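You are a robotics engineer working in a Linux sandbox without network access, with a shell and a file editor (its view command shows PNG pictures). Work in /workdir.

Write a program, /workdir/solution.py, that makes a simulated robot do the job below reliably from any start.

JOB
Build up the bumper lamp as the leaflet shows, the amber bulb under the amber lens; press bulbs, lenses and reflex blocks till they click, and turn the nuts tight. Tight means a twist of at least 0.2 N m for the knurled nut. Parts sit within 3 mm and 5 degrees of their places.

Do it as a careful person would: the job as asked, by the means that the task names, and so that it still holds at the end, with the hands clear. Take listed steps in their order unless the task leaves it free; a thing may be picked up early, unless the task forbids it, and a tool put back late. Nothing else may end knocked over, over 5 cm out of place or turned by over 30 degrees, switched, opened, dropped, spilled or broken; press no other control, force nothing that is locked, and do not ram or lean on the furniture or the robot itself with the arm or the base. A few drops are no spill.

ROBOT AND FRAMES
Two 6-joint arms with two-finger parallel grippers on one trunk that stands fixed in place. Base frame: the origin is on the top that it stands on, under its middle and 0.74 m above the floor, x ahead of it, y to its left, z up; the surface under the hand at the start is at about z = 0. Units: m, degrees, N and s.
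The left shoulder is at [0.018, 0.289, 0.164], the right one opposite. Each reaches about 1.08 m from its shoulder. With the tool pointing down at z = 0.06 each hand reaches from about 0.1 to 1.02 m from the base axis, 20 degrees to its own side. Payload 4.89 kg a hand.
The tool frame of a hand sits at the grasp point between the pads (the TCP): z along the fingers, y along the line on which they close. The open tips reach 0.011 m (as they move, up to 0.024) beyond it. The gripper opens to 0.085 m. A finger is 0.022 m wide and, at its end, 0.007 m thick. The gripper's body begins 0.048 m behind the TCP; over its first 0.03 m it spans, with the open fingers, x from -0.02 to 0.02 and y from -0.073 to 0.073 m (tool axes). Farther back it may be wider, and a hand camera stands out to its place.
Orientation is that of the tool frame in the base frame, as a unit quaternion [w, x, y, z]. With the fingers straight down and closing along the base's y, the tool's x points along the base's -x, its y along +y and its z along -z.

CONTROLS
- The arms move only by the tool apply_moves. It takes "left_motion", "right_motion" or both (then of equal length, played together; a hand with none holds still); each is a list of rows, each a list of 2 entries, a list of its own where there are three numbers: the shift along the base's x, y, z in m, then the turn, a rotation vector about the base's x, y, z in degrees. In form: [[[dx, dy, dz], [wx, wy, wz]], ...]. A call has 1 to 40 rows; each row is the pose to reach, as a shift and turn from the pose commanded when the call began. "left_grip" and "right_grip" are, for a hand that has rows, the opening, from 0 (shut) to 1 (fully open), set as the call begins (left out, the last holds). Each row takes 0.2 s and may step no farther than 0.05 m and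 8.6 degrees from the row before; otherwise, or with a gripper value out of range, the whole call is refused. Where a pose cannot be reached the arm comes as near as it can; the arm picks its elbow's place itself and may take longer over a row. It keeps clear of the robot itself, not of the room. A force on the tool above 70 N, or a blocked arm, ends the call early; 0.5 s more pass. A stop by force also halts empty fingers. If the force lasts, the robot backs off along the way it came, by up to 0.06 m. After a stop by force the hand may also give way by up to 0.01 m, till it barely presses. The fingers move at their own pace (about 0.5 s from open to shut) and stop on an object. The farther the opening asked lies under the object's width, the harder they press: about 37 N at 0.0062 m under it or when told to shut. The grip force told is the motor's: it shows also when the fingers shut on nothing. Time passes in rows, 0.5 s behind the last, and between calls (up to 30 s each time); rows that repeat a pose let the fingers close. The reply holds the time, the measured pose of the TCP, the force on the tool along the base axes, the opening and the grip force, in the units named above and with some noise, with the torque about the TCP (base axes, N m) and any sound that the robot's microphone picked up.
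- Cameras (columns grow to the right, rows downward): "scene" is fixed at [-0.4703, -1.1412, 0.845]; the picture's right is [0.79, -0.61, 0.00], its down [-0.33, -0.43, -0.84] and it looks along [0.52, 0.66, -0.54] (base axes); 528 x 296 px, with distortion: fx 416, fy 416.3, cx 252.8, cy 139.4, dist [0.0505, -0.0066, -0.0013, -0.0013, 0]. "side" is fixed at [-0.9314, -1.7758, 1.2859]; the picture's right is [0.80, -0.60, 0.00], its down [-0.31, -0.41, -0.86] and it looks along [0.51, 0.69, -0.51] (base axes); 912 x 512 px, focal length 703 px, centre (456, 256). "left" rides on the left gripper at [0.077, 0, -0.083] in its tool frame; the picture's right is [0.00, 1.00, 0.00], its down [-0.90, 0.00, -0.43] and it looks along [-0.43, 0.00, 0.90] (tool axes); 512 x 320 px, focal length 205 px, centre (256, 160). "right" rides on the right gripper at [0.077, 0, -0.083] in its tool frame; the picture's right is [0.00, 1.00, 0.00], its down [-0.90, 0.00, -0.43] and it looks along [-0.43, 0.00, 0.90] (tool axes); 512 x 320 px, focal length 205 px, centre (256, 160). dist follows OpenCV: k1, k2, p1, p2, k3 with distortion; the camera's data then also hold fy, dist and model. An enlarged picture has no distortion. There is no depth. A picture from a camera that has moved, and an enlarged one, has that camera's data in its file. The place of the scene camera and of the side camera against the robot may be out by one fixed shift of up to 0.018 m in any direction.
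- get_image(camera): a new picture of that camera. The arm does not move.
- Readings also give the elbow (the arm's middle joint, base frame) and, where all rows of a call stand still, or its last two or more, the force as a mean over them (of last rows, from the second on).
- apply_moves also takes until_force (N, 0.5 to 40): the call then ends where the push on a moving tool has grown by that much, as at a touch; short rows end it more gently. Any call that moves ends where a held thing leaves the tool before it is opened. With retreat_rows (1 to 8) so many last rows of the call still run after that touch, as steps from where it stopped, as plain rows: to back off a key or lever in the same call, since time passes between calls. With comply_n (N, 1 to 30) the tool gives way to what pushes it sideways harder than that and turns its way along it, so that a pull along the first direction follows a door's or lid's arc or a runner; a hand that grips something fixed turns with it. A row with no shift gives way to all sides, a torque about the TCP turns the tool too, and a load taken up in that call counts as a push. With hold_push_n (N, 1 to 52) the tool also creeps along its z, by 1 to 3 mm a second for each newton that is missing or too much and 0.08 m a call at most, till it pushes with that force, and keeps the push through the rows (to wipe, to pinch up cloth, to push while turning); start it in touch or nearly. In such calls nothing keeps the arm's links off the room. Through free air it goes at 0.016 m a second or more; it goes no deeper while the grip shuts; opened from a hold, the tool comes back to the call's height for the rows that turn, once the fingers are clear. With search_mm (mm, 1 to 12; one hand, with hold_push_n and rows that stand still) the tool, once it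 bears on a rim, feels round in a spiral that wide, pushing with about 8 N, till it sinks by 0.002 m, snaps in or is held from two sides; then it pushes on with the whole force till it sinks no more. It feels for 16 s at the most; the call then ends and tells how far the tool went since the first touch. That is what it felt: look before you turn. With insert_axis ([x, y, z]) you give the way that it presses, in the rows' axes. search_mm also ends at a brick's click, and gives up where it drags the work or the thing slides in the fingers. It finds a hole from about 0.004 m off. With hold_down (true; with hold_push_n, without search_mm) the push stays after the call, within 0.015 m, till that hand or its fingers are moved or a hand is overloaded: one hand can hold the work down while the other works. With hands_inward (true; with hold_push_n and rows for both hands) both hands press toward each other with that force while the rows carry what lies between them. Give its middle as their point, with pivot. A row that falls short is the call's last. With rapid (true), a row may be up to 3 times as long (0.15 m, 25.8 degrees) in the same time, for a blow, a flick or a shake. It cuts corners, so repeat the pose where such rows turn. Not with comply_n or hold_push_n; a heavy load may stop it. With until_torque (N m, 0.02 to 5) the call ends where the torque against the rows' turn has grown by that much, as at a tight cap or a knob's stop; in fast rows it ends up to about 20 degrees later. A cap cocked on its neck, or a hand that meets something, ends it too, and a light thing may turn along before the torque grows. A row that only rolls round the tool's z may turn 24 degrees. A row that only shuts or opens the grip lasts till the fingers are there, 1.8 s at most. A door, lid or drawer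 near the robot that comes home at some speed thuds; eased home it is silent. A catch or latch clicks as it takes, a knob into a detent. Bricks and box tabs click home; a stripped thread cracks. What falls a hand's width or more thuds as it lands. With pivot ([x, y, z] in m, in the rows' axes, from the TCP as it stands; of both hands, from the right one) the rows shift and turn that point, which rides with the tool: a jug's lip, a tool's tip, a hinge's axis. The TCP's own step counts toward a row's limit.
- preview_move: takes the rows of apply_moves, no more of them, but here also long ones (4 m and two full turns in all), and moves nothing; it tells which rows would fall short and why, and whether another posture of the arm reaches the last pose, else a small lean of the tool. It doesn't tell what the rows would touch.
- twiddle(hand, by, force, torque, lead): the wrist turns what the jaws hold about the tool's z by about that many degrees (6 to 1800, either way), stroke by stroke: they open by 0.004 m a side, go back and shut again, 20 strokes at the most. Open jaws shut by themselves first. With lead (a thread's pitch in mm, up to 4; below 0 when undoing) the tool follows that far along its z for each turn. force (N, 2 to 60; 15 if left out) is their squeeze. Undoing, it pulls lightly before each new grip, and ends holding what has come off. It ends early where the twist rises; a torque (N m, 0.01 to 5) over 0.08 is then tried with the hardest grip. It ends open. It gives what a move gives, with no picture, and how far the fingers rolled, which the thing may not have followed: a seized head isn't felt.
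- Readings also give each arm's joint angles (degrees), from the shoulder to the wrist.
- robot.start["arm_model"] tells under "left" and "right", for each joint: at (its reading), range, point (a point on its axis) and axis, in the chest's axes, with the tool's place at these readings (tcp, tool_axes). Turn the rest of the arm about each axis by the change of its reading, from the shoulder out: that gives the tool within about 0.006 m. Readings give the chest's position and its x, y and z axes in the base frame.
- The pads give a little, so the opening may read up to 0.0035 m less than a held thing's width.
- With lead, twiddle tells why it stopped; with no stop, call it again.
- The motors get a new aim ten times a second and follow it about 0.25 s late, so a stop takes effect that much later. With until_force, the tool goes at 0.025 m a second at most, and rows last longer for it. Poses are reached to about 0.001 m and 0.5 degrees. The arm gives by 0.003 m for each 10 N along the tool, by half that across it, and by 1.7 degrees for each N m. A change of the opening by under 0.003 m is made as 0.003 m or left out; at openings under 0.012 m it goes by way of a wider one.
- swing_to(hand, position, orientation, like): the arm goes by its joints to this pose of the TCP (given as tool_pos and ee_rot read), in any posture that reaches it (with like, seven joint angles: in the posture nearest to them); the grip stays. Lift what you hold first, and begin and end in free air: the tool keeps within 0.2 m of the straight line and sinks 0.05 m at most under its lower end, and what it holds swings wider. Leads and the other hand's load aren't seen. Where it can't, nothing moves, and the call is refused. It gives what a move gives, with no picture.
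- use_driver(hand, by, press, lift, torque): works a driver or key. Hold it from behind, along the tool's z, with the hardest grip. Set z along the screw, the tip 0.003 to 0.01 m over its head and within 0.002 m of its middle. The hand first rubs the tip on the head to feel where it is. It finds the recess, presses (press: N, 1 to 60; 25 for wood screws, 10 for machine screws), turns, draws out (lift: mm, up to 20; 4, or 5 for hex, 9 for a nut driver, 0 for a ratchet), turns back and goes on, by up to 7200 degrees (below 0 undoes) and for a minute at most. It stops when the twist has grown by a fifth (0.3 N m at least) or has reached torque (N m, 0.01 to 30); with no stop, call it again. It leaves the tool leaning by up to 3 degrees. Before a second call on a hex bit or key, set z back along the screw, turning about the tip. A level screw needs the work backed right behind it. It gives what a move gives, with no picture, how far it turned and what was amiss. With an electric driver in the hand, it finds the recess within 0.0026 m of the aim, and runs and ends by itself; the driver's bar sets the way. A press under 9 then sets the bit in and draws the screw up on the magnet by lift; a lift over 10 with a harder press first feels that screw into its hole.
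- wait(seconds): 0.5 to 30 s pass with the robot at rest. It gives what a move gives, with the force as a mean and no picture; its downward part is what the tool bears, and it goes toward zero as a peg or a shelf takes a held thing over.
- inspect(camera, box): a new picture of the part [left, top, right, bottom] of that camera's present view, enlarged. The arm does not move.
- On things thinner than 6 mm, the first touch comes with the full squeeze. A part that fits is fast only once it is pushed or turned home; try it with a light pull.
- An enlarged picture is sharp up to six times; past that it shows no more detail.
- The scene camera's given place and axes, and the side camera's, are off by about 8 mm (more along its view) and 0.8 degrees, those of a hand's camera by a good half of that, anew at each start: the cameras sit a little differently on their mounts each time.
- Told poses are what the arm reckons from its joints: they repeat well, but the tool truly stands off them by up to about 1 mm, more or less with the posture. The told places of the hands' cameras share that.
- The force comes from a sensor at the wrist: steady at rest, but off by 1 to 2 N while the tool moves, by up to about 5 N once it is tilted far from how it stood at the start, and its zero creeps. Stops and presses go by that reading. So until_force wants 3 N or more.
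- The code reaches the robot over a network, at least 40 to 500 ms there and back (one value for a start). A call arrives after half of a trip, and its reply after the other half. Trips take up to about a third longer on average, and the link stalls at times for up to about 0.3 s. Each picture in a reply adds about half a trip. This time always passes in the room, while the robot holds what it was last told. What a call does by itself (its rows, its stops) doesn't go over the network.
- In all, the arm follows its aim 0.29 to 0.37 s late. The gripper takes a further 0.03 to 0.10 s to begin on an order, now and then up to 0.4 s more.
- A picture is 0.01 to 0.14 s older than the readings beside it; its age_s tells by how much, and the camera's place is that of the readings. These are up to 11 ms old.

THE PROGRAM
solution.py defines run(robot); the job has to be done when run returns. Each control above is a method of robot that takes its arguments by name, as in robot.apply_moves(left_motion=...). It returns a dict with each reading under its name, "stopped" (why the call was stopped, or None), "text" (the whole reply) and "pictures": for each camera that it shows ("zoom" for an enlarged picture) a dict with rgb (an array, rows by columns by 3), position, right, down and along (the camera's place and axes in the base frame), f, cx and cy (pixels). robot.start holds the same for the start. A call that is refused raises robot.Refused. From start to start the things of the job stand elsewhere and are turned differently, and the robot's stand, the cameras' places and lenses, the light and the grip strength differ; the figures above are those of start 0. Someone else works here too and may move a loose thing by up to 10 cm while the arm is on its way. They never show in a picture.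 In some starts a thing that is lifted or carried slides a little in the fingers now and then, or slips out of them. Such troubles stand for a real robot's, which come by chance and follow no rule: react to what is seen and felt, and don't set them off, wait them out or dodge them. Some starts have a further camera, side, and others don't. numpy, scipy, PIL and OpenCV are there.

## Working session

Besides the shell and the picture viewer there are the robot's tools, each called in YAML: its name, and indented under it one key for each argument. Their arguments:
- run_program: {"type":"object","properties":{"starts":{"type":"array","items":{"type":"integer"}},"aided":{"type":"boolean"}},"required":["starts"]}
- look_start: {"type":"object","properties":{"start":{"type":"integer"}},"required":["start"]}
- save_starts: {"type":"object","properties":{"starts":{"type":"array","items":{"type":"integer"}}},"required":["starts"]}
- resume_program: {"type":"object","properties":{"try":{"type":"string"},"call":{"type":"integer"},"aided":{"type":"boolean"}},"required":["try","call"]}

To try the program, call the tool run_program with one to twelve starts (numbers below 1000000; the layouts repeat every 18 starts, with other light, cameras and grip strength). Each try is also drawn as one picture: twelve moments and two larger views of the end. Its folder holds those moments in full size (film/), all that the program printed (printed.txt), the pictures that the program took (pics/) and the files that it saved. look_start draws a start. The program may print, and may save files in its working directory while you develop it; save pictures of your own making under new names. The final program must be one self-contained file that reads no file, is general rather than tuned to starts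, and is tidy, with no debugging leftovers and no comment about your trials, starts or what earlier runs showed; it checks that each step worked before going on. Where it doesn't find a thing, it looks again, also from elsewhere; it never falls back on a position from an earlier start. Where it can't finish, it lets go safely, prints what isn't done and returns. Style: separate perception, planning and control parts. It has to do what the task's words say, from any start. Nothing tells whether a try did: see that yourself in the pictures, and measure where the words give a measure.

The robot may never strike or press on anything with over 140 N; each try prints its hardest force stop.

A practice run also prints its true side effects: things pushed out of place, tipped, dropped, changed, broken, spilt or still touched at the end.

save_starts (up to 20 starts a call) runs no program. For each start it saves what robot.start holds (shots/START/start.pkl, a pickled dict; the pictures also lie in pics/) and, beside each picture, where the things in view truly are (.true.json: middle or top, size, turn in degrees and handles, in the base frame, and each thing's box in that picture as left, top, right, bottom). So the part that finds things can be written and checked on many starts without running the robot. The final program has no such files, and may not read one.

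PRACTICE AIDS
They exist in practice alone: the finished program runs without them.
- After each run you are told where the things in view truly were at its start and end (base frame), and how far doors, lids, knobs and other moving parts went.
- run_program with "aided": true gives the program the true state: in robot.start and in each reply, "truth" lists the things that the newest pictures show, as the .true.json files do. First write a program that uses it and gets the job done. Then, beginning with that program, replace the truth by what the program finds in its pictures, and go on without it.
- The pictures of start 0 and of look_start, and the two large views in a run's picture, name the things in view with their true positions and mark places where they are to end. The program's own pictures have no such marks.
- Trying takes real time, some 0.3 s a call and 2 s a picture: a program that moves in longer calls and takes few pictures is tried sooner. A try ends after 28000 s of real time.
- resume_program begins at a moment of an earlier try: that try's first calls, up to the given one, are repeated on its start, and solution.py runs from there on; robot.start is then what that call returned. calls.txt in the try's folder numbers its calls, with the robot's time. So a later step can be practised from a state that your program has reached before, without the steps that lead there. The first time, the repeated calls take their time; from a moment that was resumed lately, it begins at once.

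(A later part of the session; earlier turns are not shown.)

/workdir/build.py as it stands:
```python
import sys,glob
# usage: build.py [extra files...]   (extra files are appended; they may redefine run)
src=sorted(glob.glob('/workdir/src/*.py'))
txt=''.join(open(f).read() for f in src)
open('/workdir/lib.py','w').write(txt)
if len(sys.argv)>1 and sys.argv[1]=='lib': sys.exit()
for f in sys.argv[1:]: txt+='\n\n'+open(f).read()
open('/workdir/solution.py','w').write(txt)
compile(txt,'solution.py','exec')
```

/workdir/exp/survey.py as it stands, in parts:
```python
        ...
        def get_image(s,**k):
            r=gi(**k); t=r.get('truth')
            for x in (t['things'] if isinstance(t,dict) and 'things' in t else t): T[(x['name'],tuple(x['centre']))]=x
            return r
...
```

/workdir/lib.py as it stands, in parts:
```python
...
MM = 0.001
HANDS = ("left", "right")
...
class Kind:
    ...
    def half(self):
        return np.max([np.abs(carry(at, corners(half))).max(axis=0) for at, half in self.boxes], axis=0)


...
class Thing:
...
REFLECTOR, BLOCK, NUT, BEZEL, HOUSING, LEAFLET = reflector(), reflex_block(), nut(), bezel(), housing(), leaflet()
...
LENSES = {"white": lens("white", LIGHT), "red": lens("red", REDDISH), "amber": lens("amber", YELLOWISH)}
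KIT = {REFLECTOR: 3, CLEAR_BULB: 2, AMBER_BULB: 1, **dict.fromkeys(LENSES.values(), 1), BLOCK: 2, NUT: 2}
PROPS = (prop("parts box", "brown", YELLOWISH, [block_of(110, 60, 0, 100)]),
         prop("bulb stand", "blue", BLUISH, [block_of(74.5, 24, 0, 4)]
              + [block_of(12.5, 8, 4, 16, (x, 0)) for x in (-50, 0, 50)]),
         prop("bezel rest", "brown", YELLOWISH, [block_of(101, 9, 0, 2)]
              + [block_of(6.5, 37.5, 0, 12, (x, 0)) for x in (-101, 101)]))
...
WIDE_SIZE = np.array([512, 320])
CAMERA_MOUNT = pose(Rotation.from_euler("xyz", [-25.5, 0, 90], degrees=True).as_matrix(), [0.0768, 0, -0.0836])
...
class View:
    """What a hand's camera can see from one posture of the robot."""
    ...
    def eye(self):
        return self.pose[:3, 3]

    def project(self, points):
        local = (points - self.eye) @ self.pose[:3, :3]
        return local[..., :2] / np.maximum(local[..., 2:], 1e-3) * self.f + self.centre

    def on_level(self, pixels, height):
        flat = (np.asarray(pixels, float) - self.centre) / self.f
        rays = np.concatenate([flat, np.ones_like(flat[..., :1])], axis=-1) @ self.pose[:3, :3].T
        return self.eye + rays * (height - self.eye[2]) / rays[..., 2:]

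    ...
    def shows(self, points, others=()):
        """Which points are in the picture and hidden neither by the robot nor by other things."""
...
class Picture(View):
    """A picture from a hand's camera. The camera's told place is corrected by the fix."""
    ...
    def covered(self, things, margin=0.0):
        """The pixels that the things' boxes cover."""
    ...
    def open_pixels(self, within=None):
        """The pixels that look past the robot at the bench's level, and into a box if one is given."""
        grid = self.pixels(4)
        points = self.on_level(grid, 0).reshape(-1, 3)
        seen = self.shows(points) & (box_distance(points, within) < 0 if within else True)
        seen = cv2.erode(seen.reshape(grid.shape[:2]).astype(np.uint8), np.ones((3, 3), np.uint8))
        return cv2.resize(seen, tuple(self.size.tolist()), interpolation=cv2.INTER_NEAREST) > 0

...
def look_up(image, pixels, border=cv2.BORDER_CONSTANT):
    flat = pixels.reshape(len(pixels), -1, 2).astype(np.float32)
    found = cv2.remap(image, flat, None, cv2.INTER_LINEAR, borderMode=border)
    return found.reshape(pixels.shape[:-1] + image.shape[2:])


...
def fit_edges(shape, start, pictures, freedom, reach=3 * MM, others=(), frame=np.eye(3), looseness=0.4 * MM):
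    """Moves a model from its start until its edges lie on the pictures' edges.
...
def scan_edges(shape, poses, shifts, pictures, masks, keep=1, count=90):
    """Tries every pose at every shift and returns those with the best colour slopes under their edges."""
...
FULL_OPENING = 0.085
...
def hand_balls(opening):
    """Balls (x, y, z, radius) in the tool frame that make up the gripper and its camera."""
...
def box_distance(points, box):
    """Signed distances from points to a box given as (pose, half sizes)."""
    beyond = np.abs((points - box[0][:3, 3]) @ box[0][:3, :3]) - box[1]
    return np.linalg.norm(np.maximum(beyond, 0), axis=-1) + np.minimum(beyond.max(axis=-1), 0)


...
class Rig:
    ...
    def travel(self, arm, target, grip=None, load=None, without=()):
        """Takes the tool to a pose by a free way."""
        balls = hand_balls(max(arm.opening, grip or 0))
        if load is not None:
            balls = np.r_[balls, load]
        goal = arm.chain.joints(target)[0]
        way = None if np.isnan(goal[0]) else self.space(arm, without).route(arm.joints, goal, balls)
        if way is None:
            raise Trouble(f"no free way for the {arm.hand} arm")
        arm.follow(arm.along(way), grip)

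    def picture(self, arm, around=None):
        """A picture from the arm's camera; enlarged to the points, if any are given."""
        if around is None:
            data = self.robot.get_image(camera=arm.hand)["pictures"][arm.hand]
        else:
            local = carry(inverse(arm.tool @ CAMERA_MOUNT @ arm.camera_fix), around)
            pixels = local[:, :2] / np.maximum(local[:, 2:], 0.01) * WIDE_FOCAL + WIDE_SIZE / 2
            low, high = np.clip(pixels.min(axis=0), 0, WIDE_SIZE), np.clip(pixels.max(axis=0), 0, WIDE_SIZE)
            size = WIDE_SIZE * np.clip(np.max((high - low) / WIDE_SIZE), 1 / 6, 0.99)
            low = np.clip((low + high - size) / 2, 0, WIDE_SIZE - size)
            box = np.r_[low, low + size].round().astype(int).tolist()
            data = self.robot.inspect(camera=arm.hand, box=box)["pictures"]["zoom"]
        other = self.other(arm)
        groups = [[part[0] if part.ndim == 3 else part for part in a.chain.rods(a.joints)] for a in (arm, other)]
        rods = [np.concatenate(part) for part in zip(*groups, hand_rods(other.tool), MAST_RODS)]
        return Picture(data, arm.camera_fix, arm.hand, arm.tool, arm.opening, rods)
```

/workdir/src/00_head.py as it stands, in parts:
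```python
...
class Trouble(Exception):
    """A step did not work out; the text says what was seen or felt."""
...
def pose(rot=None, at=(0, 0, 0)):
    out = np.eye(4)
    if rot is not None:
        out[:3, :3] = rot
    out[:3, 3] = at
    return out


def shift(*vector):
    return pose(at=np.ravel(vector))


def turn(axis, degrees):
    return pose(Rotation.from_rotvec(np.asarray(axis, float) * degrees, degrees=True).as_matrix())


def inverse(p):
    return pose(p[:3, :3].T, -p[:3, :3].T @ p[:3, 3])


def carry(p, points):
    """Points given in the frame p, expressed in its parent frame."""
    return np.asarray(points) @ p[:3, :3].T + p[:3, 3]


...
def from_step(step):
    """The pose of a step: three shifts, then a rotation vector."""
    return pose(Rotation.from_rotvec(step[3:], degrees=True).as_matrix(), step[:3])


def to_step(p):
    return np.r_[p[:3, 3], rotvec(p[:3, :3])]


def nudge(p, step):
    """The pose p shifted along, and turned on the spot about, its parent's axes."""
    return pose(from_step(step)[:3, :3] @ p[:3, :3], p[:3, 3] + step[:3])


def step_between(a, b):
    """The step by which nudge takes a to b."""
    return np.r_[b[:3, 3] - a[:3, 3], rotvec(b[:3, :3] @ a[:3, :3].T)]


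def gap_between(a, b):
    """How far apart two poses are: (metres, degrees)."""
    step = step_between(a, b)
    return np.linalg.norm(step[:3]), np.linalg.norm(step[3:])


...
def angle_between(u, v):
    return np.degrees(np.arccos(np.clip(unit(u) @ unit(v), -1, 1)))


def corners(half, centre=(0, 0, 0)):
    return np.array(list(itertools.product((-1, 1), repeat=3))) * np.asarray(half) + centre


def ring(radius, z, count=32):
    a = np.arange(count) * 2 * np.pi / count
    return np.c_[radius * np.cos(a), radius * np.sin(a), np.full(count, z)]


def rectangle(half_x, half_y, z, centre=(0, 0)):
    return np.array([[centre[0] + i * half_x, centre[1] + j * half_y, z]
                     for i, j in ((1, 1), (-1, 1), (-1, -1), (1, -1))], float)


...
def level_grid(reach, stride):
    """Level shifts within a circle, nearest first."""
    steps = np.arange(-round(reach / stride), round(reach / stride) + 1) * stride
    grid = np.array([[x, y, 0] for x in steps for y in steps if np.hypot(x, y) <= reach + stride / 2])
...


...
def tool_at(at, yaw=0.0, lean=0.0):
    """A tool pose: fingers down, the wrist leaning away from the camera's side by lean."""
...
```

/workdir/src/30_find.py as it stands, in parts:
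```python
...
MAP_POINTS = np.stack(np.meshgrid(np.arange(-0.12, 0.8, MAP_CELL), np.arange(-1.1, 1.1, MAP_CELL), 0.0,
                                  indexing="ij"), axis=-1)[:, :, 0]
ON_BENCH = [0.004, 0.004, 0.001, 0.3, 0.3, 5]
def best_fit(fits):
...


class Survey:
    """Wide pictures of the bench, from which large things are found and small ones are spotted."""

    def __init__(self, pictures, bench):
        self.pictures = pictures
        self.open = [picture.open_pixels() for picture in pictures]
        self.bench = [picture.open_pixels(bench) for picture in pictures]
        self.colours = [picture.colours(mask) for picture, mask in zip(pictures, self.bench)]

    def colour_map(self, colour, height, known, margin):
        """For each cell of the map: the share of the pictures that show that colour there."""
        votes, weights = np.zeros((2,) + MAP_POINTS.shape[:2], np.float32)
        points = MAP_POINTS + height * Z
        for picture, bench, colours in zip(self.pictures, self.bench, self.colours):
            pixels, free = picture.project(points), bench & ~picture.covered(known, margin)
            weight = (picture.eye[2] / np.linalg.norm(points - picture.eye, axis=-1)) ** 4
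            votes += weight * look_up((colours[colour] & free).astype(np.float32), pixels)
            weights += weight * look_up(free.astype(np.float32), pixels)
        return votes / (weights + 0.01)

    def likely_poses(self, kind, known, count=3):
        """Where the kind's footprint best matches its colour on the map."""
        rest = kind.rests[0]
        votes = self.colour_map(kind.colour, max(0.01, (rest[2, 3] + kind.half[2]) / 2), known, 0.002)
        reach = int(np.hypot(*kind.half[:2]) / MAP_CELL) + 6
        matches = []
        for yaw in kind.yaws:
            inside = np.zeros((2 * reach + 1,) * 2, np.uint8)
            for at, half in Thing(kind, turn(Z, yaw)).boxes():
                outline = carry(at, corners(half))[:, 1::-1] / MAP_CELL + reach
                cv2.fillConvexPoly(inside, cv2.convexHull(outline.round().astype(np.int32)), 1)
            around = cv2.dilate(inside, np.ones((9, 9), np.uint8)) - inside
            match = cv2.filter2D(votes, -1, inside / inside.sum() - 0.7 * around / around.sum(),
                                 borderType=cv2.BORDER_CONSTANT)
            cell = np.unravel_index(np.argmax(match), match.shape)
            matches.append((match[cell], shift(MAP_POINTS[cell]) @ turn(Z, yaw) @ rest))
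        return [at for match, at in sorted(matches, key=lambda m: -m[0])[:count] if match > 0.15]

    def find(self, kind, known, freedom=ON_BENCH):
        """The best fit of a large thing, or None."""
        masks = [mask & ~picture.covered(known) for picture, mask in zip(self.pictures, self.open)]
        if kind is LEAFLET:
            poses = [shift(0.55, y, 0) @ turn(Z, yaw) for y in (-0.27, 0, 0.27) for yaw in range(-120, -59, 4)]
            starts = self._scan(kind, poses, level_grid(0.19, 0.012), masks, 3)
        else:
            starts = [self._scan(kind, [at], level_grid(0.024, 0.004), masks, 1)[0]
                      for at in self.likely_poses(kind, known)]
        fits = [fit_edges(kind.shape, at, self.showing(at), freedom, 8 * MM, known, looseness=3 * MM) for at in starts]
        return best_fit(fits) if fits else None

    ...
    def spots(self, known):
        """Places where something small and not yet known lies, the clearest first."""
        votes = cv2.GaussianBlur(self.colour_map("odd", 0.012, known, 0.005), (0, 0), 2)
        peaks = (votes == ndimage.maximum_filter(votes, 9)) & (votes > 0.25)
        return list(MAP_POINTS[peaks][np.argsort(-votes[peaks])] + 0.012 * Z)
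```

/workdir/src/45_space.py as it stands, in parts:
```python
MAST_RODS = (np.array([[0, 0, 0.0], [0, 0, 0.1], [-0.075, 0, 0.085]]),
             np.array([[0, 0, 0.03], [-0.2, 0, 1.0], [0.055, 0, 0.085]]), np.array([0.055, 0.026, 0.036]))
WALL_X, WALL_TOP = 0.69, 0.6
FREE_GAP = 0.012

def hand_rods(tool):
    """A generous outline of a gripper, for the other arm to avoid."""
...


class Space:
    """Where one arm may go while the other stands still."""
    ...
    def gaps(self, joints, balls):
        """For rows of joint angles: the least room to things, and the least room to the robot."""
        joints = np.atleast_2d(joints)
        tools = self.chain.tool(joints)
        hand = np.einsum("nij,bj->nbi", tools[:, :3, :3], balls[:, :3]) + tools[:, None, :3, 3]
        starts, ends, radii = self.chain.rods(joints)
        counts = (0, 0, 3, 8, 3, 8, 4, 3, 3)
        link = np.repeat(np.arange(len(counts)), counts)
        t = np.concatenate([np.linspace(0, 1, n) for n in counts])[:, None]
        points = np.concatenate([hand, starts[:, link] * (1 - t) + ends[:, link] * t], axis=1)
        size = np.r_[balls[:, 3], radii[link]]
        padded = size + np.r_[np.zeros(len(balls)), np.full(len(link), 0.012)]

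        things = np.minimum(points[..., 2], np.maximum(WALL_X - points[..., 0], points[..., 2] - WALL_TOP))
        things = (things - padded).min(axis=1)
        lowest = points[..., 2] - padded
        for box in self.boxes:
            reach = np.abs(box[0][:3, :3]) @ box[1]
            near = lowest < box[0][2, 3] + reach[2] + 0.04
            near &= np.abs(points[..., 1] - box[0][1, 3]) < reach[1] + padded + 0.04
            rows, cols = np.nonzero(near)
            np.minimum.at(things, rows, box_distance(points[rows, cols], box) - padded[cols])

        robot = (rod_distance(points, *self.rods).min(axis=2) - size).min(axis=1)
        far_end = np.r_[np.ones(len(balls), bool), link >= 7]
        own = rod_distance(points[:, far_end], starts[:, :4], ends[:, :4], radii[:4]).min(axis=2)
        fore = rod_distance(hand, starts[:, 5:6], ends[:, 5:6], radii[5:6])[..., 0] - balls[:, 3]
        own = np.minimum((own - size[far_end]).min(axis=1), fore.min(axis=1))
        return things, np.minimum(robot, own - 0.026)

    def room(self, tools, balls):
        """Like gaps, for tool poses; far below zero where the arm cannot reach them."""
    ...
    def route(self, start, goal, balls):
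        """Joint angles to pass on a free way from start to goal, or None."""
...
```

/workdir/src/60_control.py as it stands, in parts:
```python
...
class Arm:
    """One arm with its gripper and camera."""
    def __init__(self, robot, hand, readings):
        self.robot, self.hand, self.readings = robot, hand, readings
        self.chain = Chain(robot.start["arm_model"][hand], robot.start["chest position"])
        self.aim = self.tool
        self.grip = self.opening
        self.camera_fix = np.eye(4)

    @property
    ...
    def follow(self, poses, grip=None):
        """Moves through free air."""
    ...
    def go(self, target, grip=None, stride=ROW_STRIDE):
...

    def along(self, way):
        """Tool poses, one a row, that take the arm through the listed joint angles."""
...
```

View /workdir/tmp/a.png

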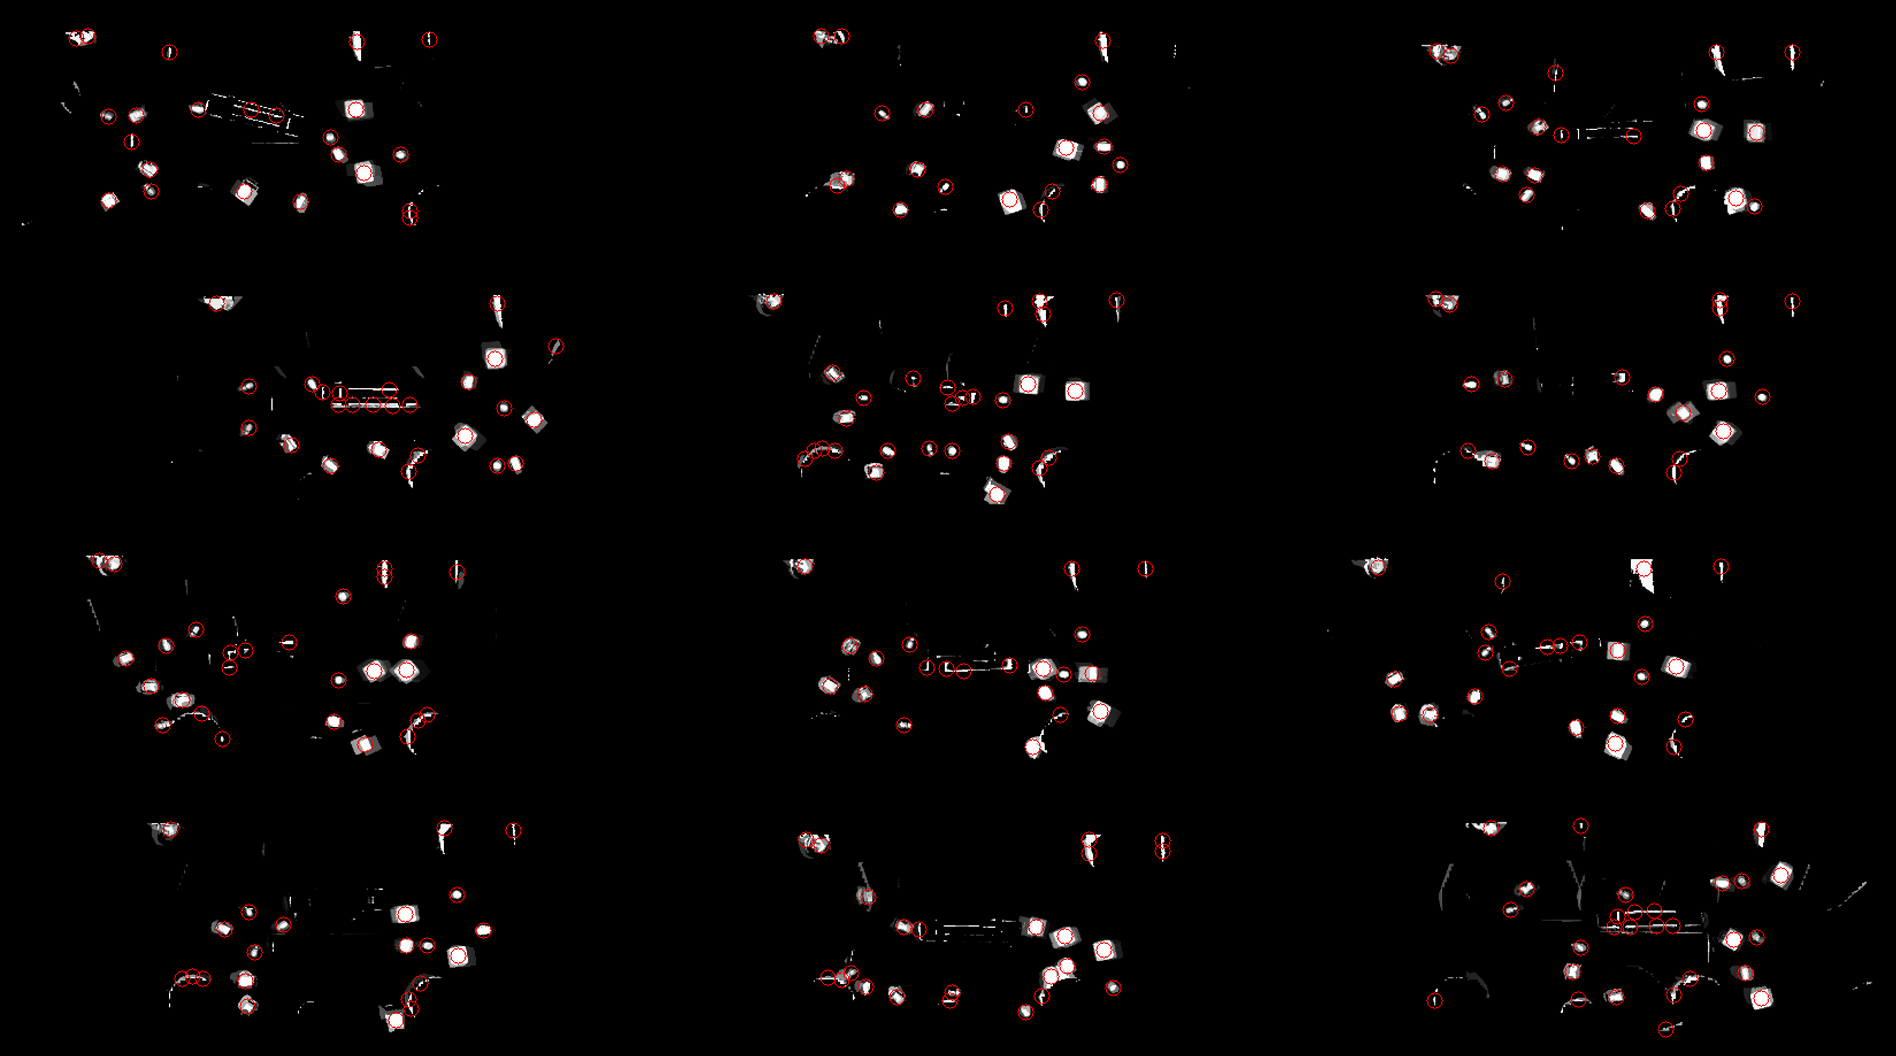

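```bash
cd /workdir; python3 - <<'E'
s=open('src/30_find.py').read()
s=s.replace('''    def colour_map(self, colour, height, known, margin):''','''    def colour_map(self, colour, height, masks, known, margin):''')
s=s.replace("for picture, bench, colours in zip(self.pictures, self.bench, self.colours):\n            pixels, free = picture.project(points), bench & ~picture.covered(known, margin)","for picture, mask, colours in zip(self.pictures, masks, self.colours):\n            pixels, free = picture.project(points), mask & ~picture.covered(known, margin)")
s=s.replace("votes = self.colour_map(kind.colour, max(0.01, (rest[2, 3] + kind.half[2]) / 2), known, 0.002)","votes = self.colour_map(kind.colour, (rest[2, 3] + kind.half[2]) / 2, self.open, known, 0.002) * self.on_bench")
s=s.replace("        self.pictures = pictures\n","        self.pictures, self.on_bench = pictures, box_distance(MAP_POINTS, bench) < 0\n")
s=s.replace("level_grid(0.024, 0.004)","level_grid(0.02 + kind.half[2] / 3, 0.004)")
s=s.replace('''        votes = cv2.GaussianBlur(self.colour_map("odd", 0.012, known, 0.005), (0, 0), 2)
        peaks = (votes == ndimage.maximum_filter(votes, 9)) & (votes > 0.25)''','''        votes = ndimage.grey_opening(self.colour_map("odd", 0.012, self.bench, known, 0.004), 3)
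        votes = cv2.GaussianBlur(votes, (0, 0), 2)
        peaks = (votes == ndimage.maximum_filter(votes, 9)) & (votes > 0.12)''')
s+='''

def camera_fix(pictures, housing):
    """How a camera truly sits on its mount, and the housing's pose, from pictures of the housing."""
    def expected(picture, guess):
        return picture.pose @ inverse(picture.told @ from_step(guess[:6])) @ nudge(housing, guess[6:])

    def misses(guess):
        seen = [np.linalg.solve(np.linalg.cholesky(fit.spread + posture), step_between(expected(p, guess), fit.pose))
                for p, fit in zip(pictures, fits) if fit.score > 0.35]
        return np.concatenate(seen + [guess / prior])

    posture = np.diag(np.square([0.25 * MM] * 3 + [0.06] * 3))
    prior = np.array([0.006] * 3 + [1] * 3 + [0.02, 0.02, 0.002, 0.2, 0.2, 3])
    poses = [housing @ turn(Z, yaw) for yaw in (-1.5, 0, 1.5)]
    starts = [scan_edges(HOUSING.shape, poses, level_grid(0.02, 0.0015), [p], [p.open_pixels()], count=200)[0]
              for p in pictures]
    guess = np.zeros(12)
    for reach in (3 * MM, 1 * MM):
        fits = [fit_edges(HOUSING.shape, at, [p], [0.005] * 3 + [1] * 3, reach) for at, p in zip(starts, pictures)]
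        guess = least_squares(misses, guess, x_scale=prior, loss="soft_l1").x
        starts = [expected(picture, guess) for picture in pictures]
    agreeing = [fit.score > 0.35 and gap_between(fit.pose, at)[0] < 1.5 * MM for fit, at in zip(fits, starts)]
    return from_step(guess[:6]), nudge(housing, guess[6:]), sum(agreeing)


def colour_share(thing, picture, mask, others=()):
    """How much of the thing's inner part the picture shows in a mask's colour."""
    points = carry(thing.pose, np.random.default_rng(0).uniform(-0.65, 0.65, (150, 3)) * thing.kind.half)
    points = points[picture.shows(points, others)]
    return float(np.mean(look_up(mask.astype(np.float32), picture.project(points)))) if len(points) else 0.0


def settled_fit(kind, start, pictures, others):
    """Fits a part that lies at rest: flat if the pictures agree with that, else leaning on something."""
    flat = fit_edges(kind.shape, start, pictures, [0.004, 0.004, 0.0005, 0.3, 0.3, 8], 3 * MM, others)
    free = fit_edges(kind.shape, flat.pose, pictures, [0.002, 0.002, 0.002, 8, 8, 5], 3 * MM, others)
    return free if free.score > flat.score + 0.05 else flat


def recognise(picture, spot, kinds, known, bench):
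    """The part of one of these kinds that an enlarged picture shows near a spot: (thing, fit) or None."""
    free = picture.open_pixels() & ~picture.covered(known)
    colours = picture.colours(free & picture.open_pixels(bench))
    scale, found = picture.scale(spot), []
    near = np.linalg.norm(picture.pixels() - picture.project(spot), axis=-1) < 0.045 * scale
    for kind in kinds:
        mask = colours[kind.colour] & free
        least = np.prod(np.sort(kind.half)[:2]) * scale ** 2
        if np.sum(mask & near) < least:
            continue
        dense = cv2.GaussianBlur(cv2.resize(mask.astype(np.float32), None, fx=0.25, fy=0.25), (0, 0),
                                 0.25 * np.mean(kind.half) * scale) * near[::4, ::4]
        pixel = 4 * np.array(np.unravel_index(np.argmax(dense), dense.shape)[::-1]) + 1.5
        poses = [shift(picture.on_level(pixel, rest[2, 3]) * [1, 1, 0]) @ turn(Z, yaw) @ rest
                 for rest in kind.rests for yaw in kind.yaws]
        starts = scan_edges(kind.shape, poses, level_grid(0.014, 0.002), [picture], [free], keep=4, count=70)
        fit = best_fit([settled_fit(kind, at, [picture], known) for at in starts])
        thing = Thing(kind, fit.pose)
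        share = colour_share(thing, picture, mask, known)
        found.append((fit.score * min(1, 2 * fit.seen) * min(1, share / 0.4), thing, fit))
    return sorted(found, key=lambda f: -f[0])
'''
open('src/30_find.py','w').write(s)
s=open('src/45_space.py').read()
s=s.replace('WALL_X, WALL_TOP = 0.69, 0.6\n','')
s=s.replace('''        things = np.minimum(points[..., 2], np.maximum(WALL_X - points[..., 0], points[..., 2] - WALL_TOP))
        things = (things - padded).min(axis=1)
        lowest = points[..., 2] - padded
''','''        lowest = points[..., 2] - padded
        things = lowest.min(axis=1)
''')
s=s.replace('''            near &= np.abs(points[..., 1] - box[0][1, 3]) < reach[1] + padded + 0.04
''','''            for axis in (0, 1):
                near &= np.abs(points[..., axis] - box[0][axis, 3]) < reach[axis] + padded + 0.04
''')
open('src/45_space.py','w').write(s)
E
cat > src/50_world.py <<'E'


class World:
    """What is known of the work station."""

    def __init__(self):
        self.things = []
        self.housing = None
        self.unexplored = [(shift(0.62, 0, 0.135), np.array([0.24, 1.2, 0.135])),
                           (shift(0.3, 0, 0), np.array([0.5, 1.2, 0.06]))]

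    def bench(self):
        """The bench top as a box; the housing is bolted to its middle."""
        if self.housing is None:
            return shift(0.3, 0, 0), np.array([0.32, 0.55, 0.1])
        return self.housing.pose @ shift(0, -0.075, 0), np.array([0.79, 0.385, 0.1])

    def boxes(self, without=()):
        """Everything to keep clear of: the wall, the tall stock along it and the things."""
        wall = shift(0.66, 0, 0) @ turn(Z, 90) if self.housing is None else self.housing.pose @ shift(0, -0.46, 0)
        fixed = [(wall @ shift(0, -0.1, 0), np.array([1.2, 0.1, 0.62])), (wall, np.array([1.2, 0.082, 0.21]))]
        return fixed + self.unexplored + [box for thing in self.others(*without) for box in thing.boxes()]

    def others(self, *things):
        return [thing for thing in self.things if thing not in things]

    def missing(self):
        return [kind for kind, count in KIT.items() if sum(thing.kind is kind for thing in self.things) < count]


def viewpoint(point, distance, yaw, pitch):
    """The tool pose whose camera sees a point from that far, looking along yaw and pitch from straight down."""
    tool = tool_at([0, 0, 0], yaw, 17.5 - pitch)
    camera = tool @ CAMERA_MOUNT @ turn(X, 8)
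    return shift(point - distance * camera[:3, 2] - camera[:3, 3]) @ tool
E
cat > src/65_rig.py <<'E'


class Rig:
    """Both arms and the ways to move and look with them. One arm works while the other waits aside."""

    def __init__(self, robot, world):
        self.robot, self.world, self.readings = robot, world, dict(robot.start)
        self.arms = [Arm(robot, hand, self.readings) for hand in HANDS]

    def other(self, arm):
        return self.arms[1 - self.arms.index(arm)]

    def space(self, arm, without=(), planned=True):
        """The arm's free space: with the other arm where it is, or where it is planned to wait."""
        other = self.other(arm)
        joints = other.chain.joints(other.waiting_pose)[0] if planned else other.joints
        return Space(arm.chain, other.chain, joints, self.world.boxes(without))

    def drive(self, arm, target, grip=None, load=np.zeros((0, 4)), without=()):
        """Takes the tool to a pose by a free way."""
        balls = np.r_[hand_balls(max(arm.opening, grip or 0)), load]
        goal = arm.chain.joints(target)[0]
        way = None if np.isnan(goal[0]) else self.space(arm, without, False).route(arm.joints, goal, balls)
        if way is None:
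            raise Trouble(f"no free way for the {arm.hand} arm")
        arm.follow(arm.along(way), grip)

    def stand_aside(self, arm):
        if gap_between(arm.tool, arm.waiting_pose)[0] > 0.01:
            self.drive(arm, arm.waiting_pose)

    def travel(self, arm, target, **options):
        self.stand_aside(self.other(arm))
        self.drive(arm, target, **options)

    def rods(self, arm, joints, other_joints):
        other = self.other(arm)
        groups = [[part[0] if part.ndim == 3 else part for part in a.chain.rods(q)]
                  for a, q in ((arm, joints), (other, other_joints))]
        return [np.concatenate(part) for part in zip(*groups, hand_rods(other.chain.tool(other_joints)[0]), MAST_RODS)]

    def view(self, arm, tool):
        """What the arm's camera would see from a tool pose."""
        other = self.other(arm)
        rods = self.rods(arm, arm.chain.joints(tool)[0], other.chain.joints(other.waiting_pose)[0])
        return View(tool @ CAMERA_MOUNT @ arm.camera_fix, arm.focal, tool, arm.opening, rods)

    def viewpoints(self, arm, points, distance, directions, without=()):
        """Those poses for (yaw, pitch) directions that the arm can take and that show the points."""
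        tools = [viewpoint(np.mean(points, axis=0), distance, *direction) for direction in directions]
        things, robot = self.space(arm).room(tools, hand_balls(FULL_OPENING))
        for tool, fine in zip(tools, (things > 0.015) & (robot > 0.005)):
            if fine and self.view(arm, tool).shows(points, self.world.others(*without)).mean() > 0.85:
                yield tool

    def picture(self, arm, around=None):
        """A picture from the arm's camera; enlarged to the points, if any are given."""
        if around is None:
            data = self.robot.get_image(camera=arm.hand)["pictures"][arm.hand]
        else:
            view = View(arm.tool @ CAMERA_MOUNT @ arm.camera_fix, arm.focal, arm.tool, arm.opening, None)
            pixels = view.project(around).clip(0, WIDE_SIZE)
            low, high = pixels.min(axis=0), pixels.max(axis=0)
            size = WIDE_SIZE * np.clip(np.max((high - low) / WIDE_SIZE), 1 / 6, 0.99)
            low = np.clip((low + high - size) / 2, 0, WIDE_SIZE - size)
            box = np.r_[low, low + size].round().astype(int).tolist()
            data = self.robot.inspect(camera=arm.hand, box=box)["pictures"]["zoom"]
        rods = self.rods(arm, arm.joints, self.other(arm).joints)
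        return Picture(data, arm.camera_fix, arm.hand, arm.tool, arm.opening, rods)
E
python3 - <<'E'
s=open('/workdir/src/60_control.py').read()
s=s.replace('''        self.camera_fix = np.eye(4)
''','''        self.camera_fix, self.focal = np.eye(4), robot.start["pictures"][hand]["f"]
        self.side = self.chain.mirror[1]
        self.waiting_pose = self.mirrored(0.22, 0.82, 0.33, 70, 22)

    def mirrored(self, x, y, z, yaw, lean):
        """A pose given for the left arm, as this arm takes it."""
        return tool_at([x, self.side * y, z], self.side * yaw, lean)
''')
open('/workdir/src/60_control.py','w').write(s)
E
cat > src/70_scout.py <<'E'


SURVEY_POSES = (((0.36, 0.14, 0.34, 0, 30), (0.42, 0.16, 0.34, 0, -3), (0.42, 0.56, 0.34, 0, -3),
                 (0.36, 0.62, 0.34, 0, 30), (0.22, 0.82, 0.33, 70, 22)),
                ((0.3, -0.05, 0.34, -30, 28), (0.36, 0.36, 0.34, -20, 15), (0.36, 0.76, 0.33, -30, 20),
                 (0.08, 0.8, 0.3, 80, 25)))
HOUSING_VIEWS = ((0, 0), (0, 32), (55, 22), (-55, 22), (90, 35), (-90, 35), (0, -20), (30, 30), (-30, 30),
                 (120, 25), (-120, 25))
ALL_ROUND = [(yaw, pitch) for pitch in (22, 8, 35) for yaw in (0, 35, -35, 70, -70, 110, -110, 150, -150)]


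class Scout:
    """Looks about with the hands' cameras and keeps the world up to date."""

    def __init__(self, rig):
        self.rig, self.world = rig, rig.world

    def wide_pictures(self, poses):
        pictures = []
        for arm in sorted(self.rig.arms, key=lambda arm: -gap_between(arm.tool, arm.waiting_pose)[0]):
            for values in poses:
                try:
                    self.rig.travel(arm, arm.mirrored(*values))
                except Trouble:
                    continue
                pictures.append(self.rig.picture(arm))
        return pictures

    def explore(self):
        """Finds the housing and the leaflet, calibrates the cameras, then finds all the rest."""
        world, pictures = self.world, []
        for poses in SURVEY_POSES:
            pictures += self.wide_pictures(poses)
            survey = Survey(pictures, world.bench())
            fits = [survey.find(kind, []) for kind in (HOUSING, LEAFLET)]
            if all(fit and fit.score > 0.4 for fit in fits):
                break
        else:
            raise Trouble("the housing or the leaflet was not found")
        world.housing = Thing(HOUSING, fits[0].pose)
        world.things = [world.housing, Thing(LEAFLET, fits[1].pose)]
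        world.unexplored = world.unexplored[1:] + [(world.housing.pose @ shift(0, -0.4, 0), np.array([1.2, 0.08, 0.11]))]
        for arm in self.rig.arms[::-1]:
            self.calibrate(arm)
        for picture in pictures:
            picture.pose = picture.told @ self.rig.arms[HANDS.index(picture.hand)].camera_fix
        survey = Survey(pictures, world.bench())
        world.things = [world.housing]
        for kind in (LEAFLET, BEZEL) + PROPS:
            fit = survey.find(kind, world.things, [0.004, 0.004, 0.004, 2, 6, 5] if kind is BEZEL else ON_BENCH)
            note(kind.name, fit and (round(fit.score, 2), to_step(fit.pose)))
            if fit and fit.score > 0.3:
                world.things.append(Thing(kind, fit.pose))
        self.identify(survey)
        world.unexplored = []

    def calibrate(self, arm):
        housing, pictures = self.world.housing, []
        points = carry(housing.pose, rectangle(0.11, 0.045, 0.03))
        for tool in self.rig.viewpoints(arm, points, 0.24, HOUSING_VIEWS, [housing]):
            self.rig.travel(arm, tool)
            pictures.append(self.rig.picture(arm, carry(housing.pose, corners([0.125, 0.055, 0.015], 0.02 * Z))))
            if len(pictures) >= 6:
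                fix, at, agreeing = camera_fix(pictures, housing.pose)
                note("calibration", arm.hand, to_step(fix), to_step(at), agreeing)
                keep("calibration", pictures)
                if agreeing >= 5:
                    arm.camera_fix, arm.housing, housing.pose = fix, at, at
                    return
        raise Trouble(f"the {arm.hand} camera could not be calibrated")

    def go_and_see(self, points, distance, directions=ALL_ROUND, without=(), arms=None):
        """Takes a camera to where it shows the points. Returns its arm, or None if neither can."""
        middle = np.mean(points, axis=0)
        for arm in arms or sorted(self.rig.arms, key=lambda arm: np.linalg.norm(arm.tool[:2, 3] - middle[:2])):
            for tool in itertools.islice(self.rig.viewpoints(arm, points, distance, directions, without), 3):
                try:
                    self.rig.travel(arm, tool)
                    return arm
                except Trouble:
                    continue
        return None

    def identify(self, survey):
        """Looks closely at the survey's spots until no part is missing."""
        world, visited, arm = self.world, [], None
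        while world.missing():
            spots = [spot for spot in survey.spots(world.things)
                     if all(np.linalg.norm(spot - other) > 0.015 for other in visited)]
            if not spots:
                return
            near = [spot for spot in spots[:len(world.missing()) + 4] if arm and self.sees_well(arm, spot)]
            if not near:
                near = spots[:1]
                arm = self.go_and_see(near[0] + ring(0.02, 0, 8), 0.32)
            for spot in near:
                visited.append(spot)
                if arm:
                    picture = self.rig.picture(arm, spot + corners([0.045, 0.045, 0.01]))
                    found = recognise(picture, spot, world.missing(), world.things, world.bench())
                    note("spot", spot, [(round(s, 2), t.kind.name) for s, t, f in found])
                    keep("spot", [picture], spot=spot, known=[(t.kind.name, t.pose) for t in world.things])
                    if found and found[0][0] > 0.35:
                        world.things.append(found[0][1])

    def sees_well(self, arm, spot):
        view = self.rig.view(arm, arm.tool)
        return (angle_between(view.eye - spot, Z) < 42
                and view.shows(spot + ring(0.035, 0, 8), self.world.things).mean() > 0.8)
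E
cat > exp/common.py <<'E'
import pickle, time
KEPT=[]
T0=time.time()
def dump(obj,name):
    pickle.dump(obj,open(name,'wb'))
def pd(p):
    d=dict(p.__dict__)
    return {k:d[k] for k in('rgb','told','pose','f','centre','hand','tool','opening','rods','size')}
def keep(name,pictures,**extra):
    for p in pictures: KEPT.append(dict(pd(p),name=name,**extra))
LOG=open('log.txt','w')
def _fmt(x):
    if isinstance(x,np.ndarray):
        if x.shape==(4,4): x=to_step(x)
        if x.shape==(6,): return '['+' '.join('%.1f'%v for v in x*[1e3,1e3,1e3,1,1,1])+']'
        return '['+' '.join('%.4g'%v for v in x.ravel())+']'
    if isinstance(x,(tuple,list)): return '('+' '.join(_fmt(v) for v in x)+')'
    if isinstance(x,(float,np.floating)): return '%.4g'%x
    return str(x)
def note(*a):
    LOG.write('%4.0f '%(time.time()-T0)+' '.join(_fmt(x) for x in a)+'\n'); LOG.flush()
def begin(robot):
    world=World(); rig=Rig(robot,world)
    for arm in rig.arms:
        t=arm.tool.copy(); t[2,3]=max(t[2,3],0.35); arm.go(t)
    return rig
E
cat > exp/explore.py <<'E'
def run(robot):
    rig=begin(robot); scout=Scout(rig); world=rig.world
    try:
        scout.explore()
        note('missing',[k.name for k in world.missing()])
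        for t in list(world.things):
            if t.kind in LENSES.values() or (t.kind is BLOCK):
                note(t.kind.name,t.pose)
                for e in((-1,1) if t.kind is not BLOCK else (1,)):
                    d=-e*t.pose[:3,2 if t.kind is not BLOCK else 0]; yaw=np.degrees(np.arctan2(d[1],d[0]))
                    face=carry(t.pose,rectangle(.02,.01,e*.027))
                    arm=scout.go_and_see(face,0.22,[(yaw+a,p) for a in(0,25,-25,45,-45) for p in(45,35)],[t])
                    if arm: keep('end',[rig.picture(arm,t.corners(0.005))],kind=t.kind.name,at=t.pose,e=e)
    finally:
        dump(KEPT,'kept.pkl'); dump([(t.kind.name,t.pose) for t in world.things],'things.pkl')
        note('end')
E
python3 build.py exp/common.py exp/explore.py
```

```text
(no output)
```

run_program:
  starts: [7]

```text
start 7: the program ran to its end; ended at 205 s after 84 calls; force stops 0; side effects: none; picture: runs/012_start7/film.png
truly, at the start (base frame, m): chrome reflector middle [0.32, 0.318, 0.01], turned -122.0 degrees; chrome reflector middle [0.042, 0.234, 0.01], turned -33.0 degrees; chrome reflector middle [0.139, 0.239, 0.01], turned 89.0 degrees; lamp bezel middle [0.417, -0.09, 0.015], turned 92.0 degrees; amber bulb middle [0.328, 0.114, 0.01], turned 34.0 degrees; clear bulb middle [0.242, 0.208, 0.01], turned -111.0 degrees; clear bulb middle [0.383, 0.23, 0.012], turned 139.0 degrees; amber lamp lens middle [0.231, -0.498, 0.022], turned 9.0 degrees; red lamp lens middle [0.372, -0.313, 0.022], turned 97.0 degrees; white lamp lens middle [0.021, -0.267, 0.022], turned 8.0 degrees; red reflex block middle [0.263, -0.317, 0.013], turned -108.0 degrees; red reflex block middle [0.317, -0.585, 0.013], turned -170.0 degrees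; knurled nut middle [0.444, -0.491, 0.008], turned -43.0 degrees; knurled nut middle [0.264, -0.39, 0.008], turned -52.0 degrees; leaflet middle [0.575, -0.047, 0.133], turned -93.0 degrees; parts box middle [0.645, -0.57, 0.05], turned -86.0 degrees
truly, at the end (base frame, m): chrome reflector middle [0.32, 0.318, 0.01], turned -122.0 degrees; chrome reflector middle [0.042, 0.234, 0.01], turned -33.0 degrees; chrome reflector middle [0.139, 0.239, 0.01], turned 89.0 degrees; lamp bezel middle [0.417, -0.09, 0.015], turned 92.0 degrees; amber bulb middle [0.328, 0.114, 0.01], turned 34.0 degrees; clear bulb middle [0.242, 0.208, 0.01], turned -111.0 degrees; clear bulb middle [0.383, 0.23, 0.012], turned 139.0 degrees; amber lamp lens middle [0.231, -0.498, 0.022], turned 9.0 degrees; red lamp lens middle [0.372, -0.313, 0.022], turned 97.0 degrees; white lamp lens middle [0.021, -0.267, 0.022], turned 8.0 degrees; red reflex block middle [0.263, -0.317, 0.013], turned -108.0 degrees; red reflex block middle [0.317, -0.585, 0.013], turned -170.0 degrees; knurled nut middle [0.444, -0.491, 0.008], turned -43.0 degrees; knurled nut middle [0.264, -0.39, 0.008], turned -52.0 degrees; bezel rest middle [0.37, -0.05, 0.006], turned -90.0 degrees
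```

```bash
cd /workdir; cat $(ls -d runs/* | tail -1)/log.txt
```

```text
  51 calibration right [0.2 0.3 1.6 -0.1 0.2 0.1] [249.6 -49.4 -0.0 0.1 0.1 90.0] 6
  72 calibration left [-1.7 -3.7 -5.8 -0.0 -0.3 0.2] [249.7 -50.5 -0.4 0.1 0.1 89.8] 6
  76 leaflet (0.93 [571.6 -47.1 2.8 0.1 -0.2 -92.9])
  77 bezel (0.92 [417.5 -90.0 12.6 9.3 8.0 92.1])
  77 parts box (0.93 [647.1 -569.2 -1.0 0.2 -0.0 94.1])
  78 bulb stand (0.62 [419.0 206.0 -0.5 0.1 0.0 84.6])
  79 bezel rest (0.91 [370.4 -49.6 -1.2 0.1 -0.1 89.9])
  86 spot [0.372 -0.312 0.012] ((0.92 red lens) (0.49 reflex block))
  88 spot [0.264 -0.316 0.012] ((1 reflex block) (0 reflector))
  89 spot [0.444 -0.488 0.012] ((0.79 nut))
  99 spot [0.228 -0.492 0.012] ((0.87 amber lens) (0.26 amber bulb))
 101 spot [0.316 -0.584 0.012] ((0.99 reflex block) (0 reflector))
 102 spot [0.264 -0.388 0.012] ((0.82 nut))
 109 spot [0.004 -0.28 0.012] ((0.87 white lens) (0.45 reflector) (0.19 clear bulb))
 116 spot [0.136 0.244 0.012] ((0.57 reflector) (0.19 clear bulb))
 118 spot [0.048 0.24 0.012] ((0.78 reflector))
 120 spot [0.236 0.212 0.012] ((0.98 clear bulb) (0.17 reflector))
 126 spot [0.316 0.316 0.012] ((0.77 reflector) (0.04 clear bulb))
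 128 spot [0.376 0.228 0.012] ((0.75 clear bulb))
 132 spot [0.332 0.112 0.012] ((0.65 amber bulb))
 132 missing ()
 132 red lens [373.4 -313.1 19.5 67.6 76.7 73.2]
 137 reflex block [262.8 -316.7 12.9 -0.0 -0.0 72.0]
 139 amber lens [230.9 -497.4 21.7 87.6 6.0 7.5]
 143 reflex block [317.3 -584.4 12.9 0.4 -3.7 9.8]
 145 white lens [21.2 -266.6 21.4 92.1 5.6 8.3]
 148 end
```

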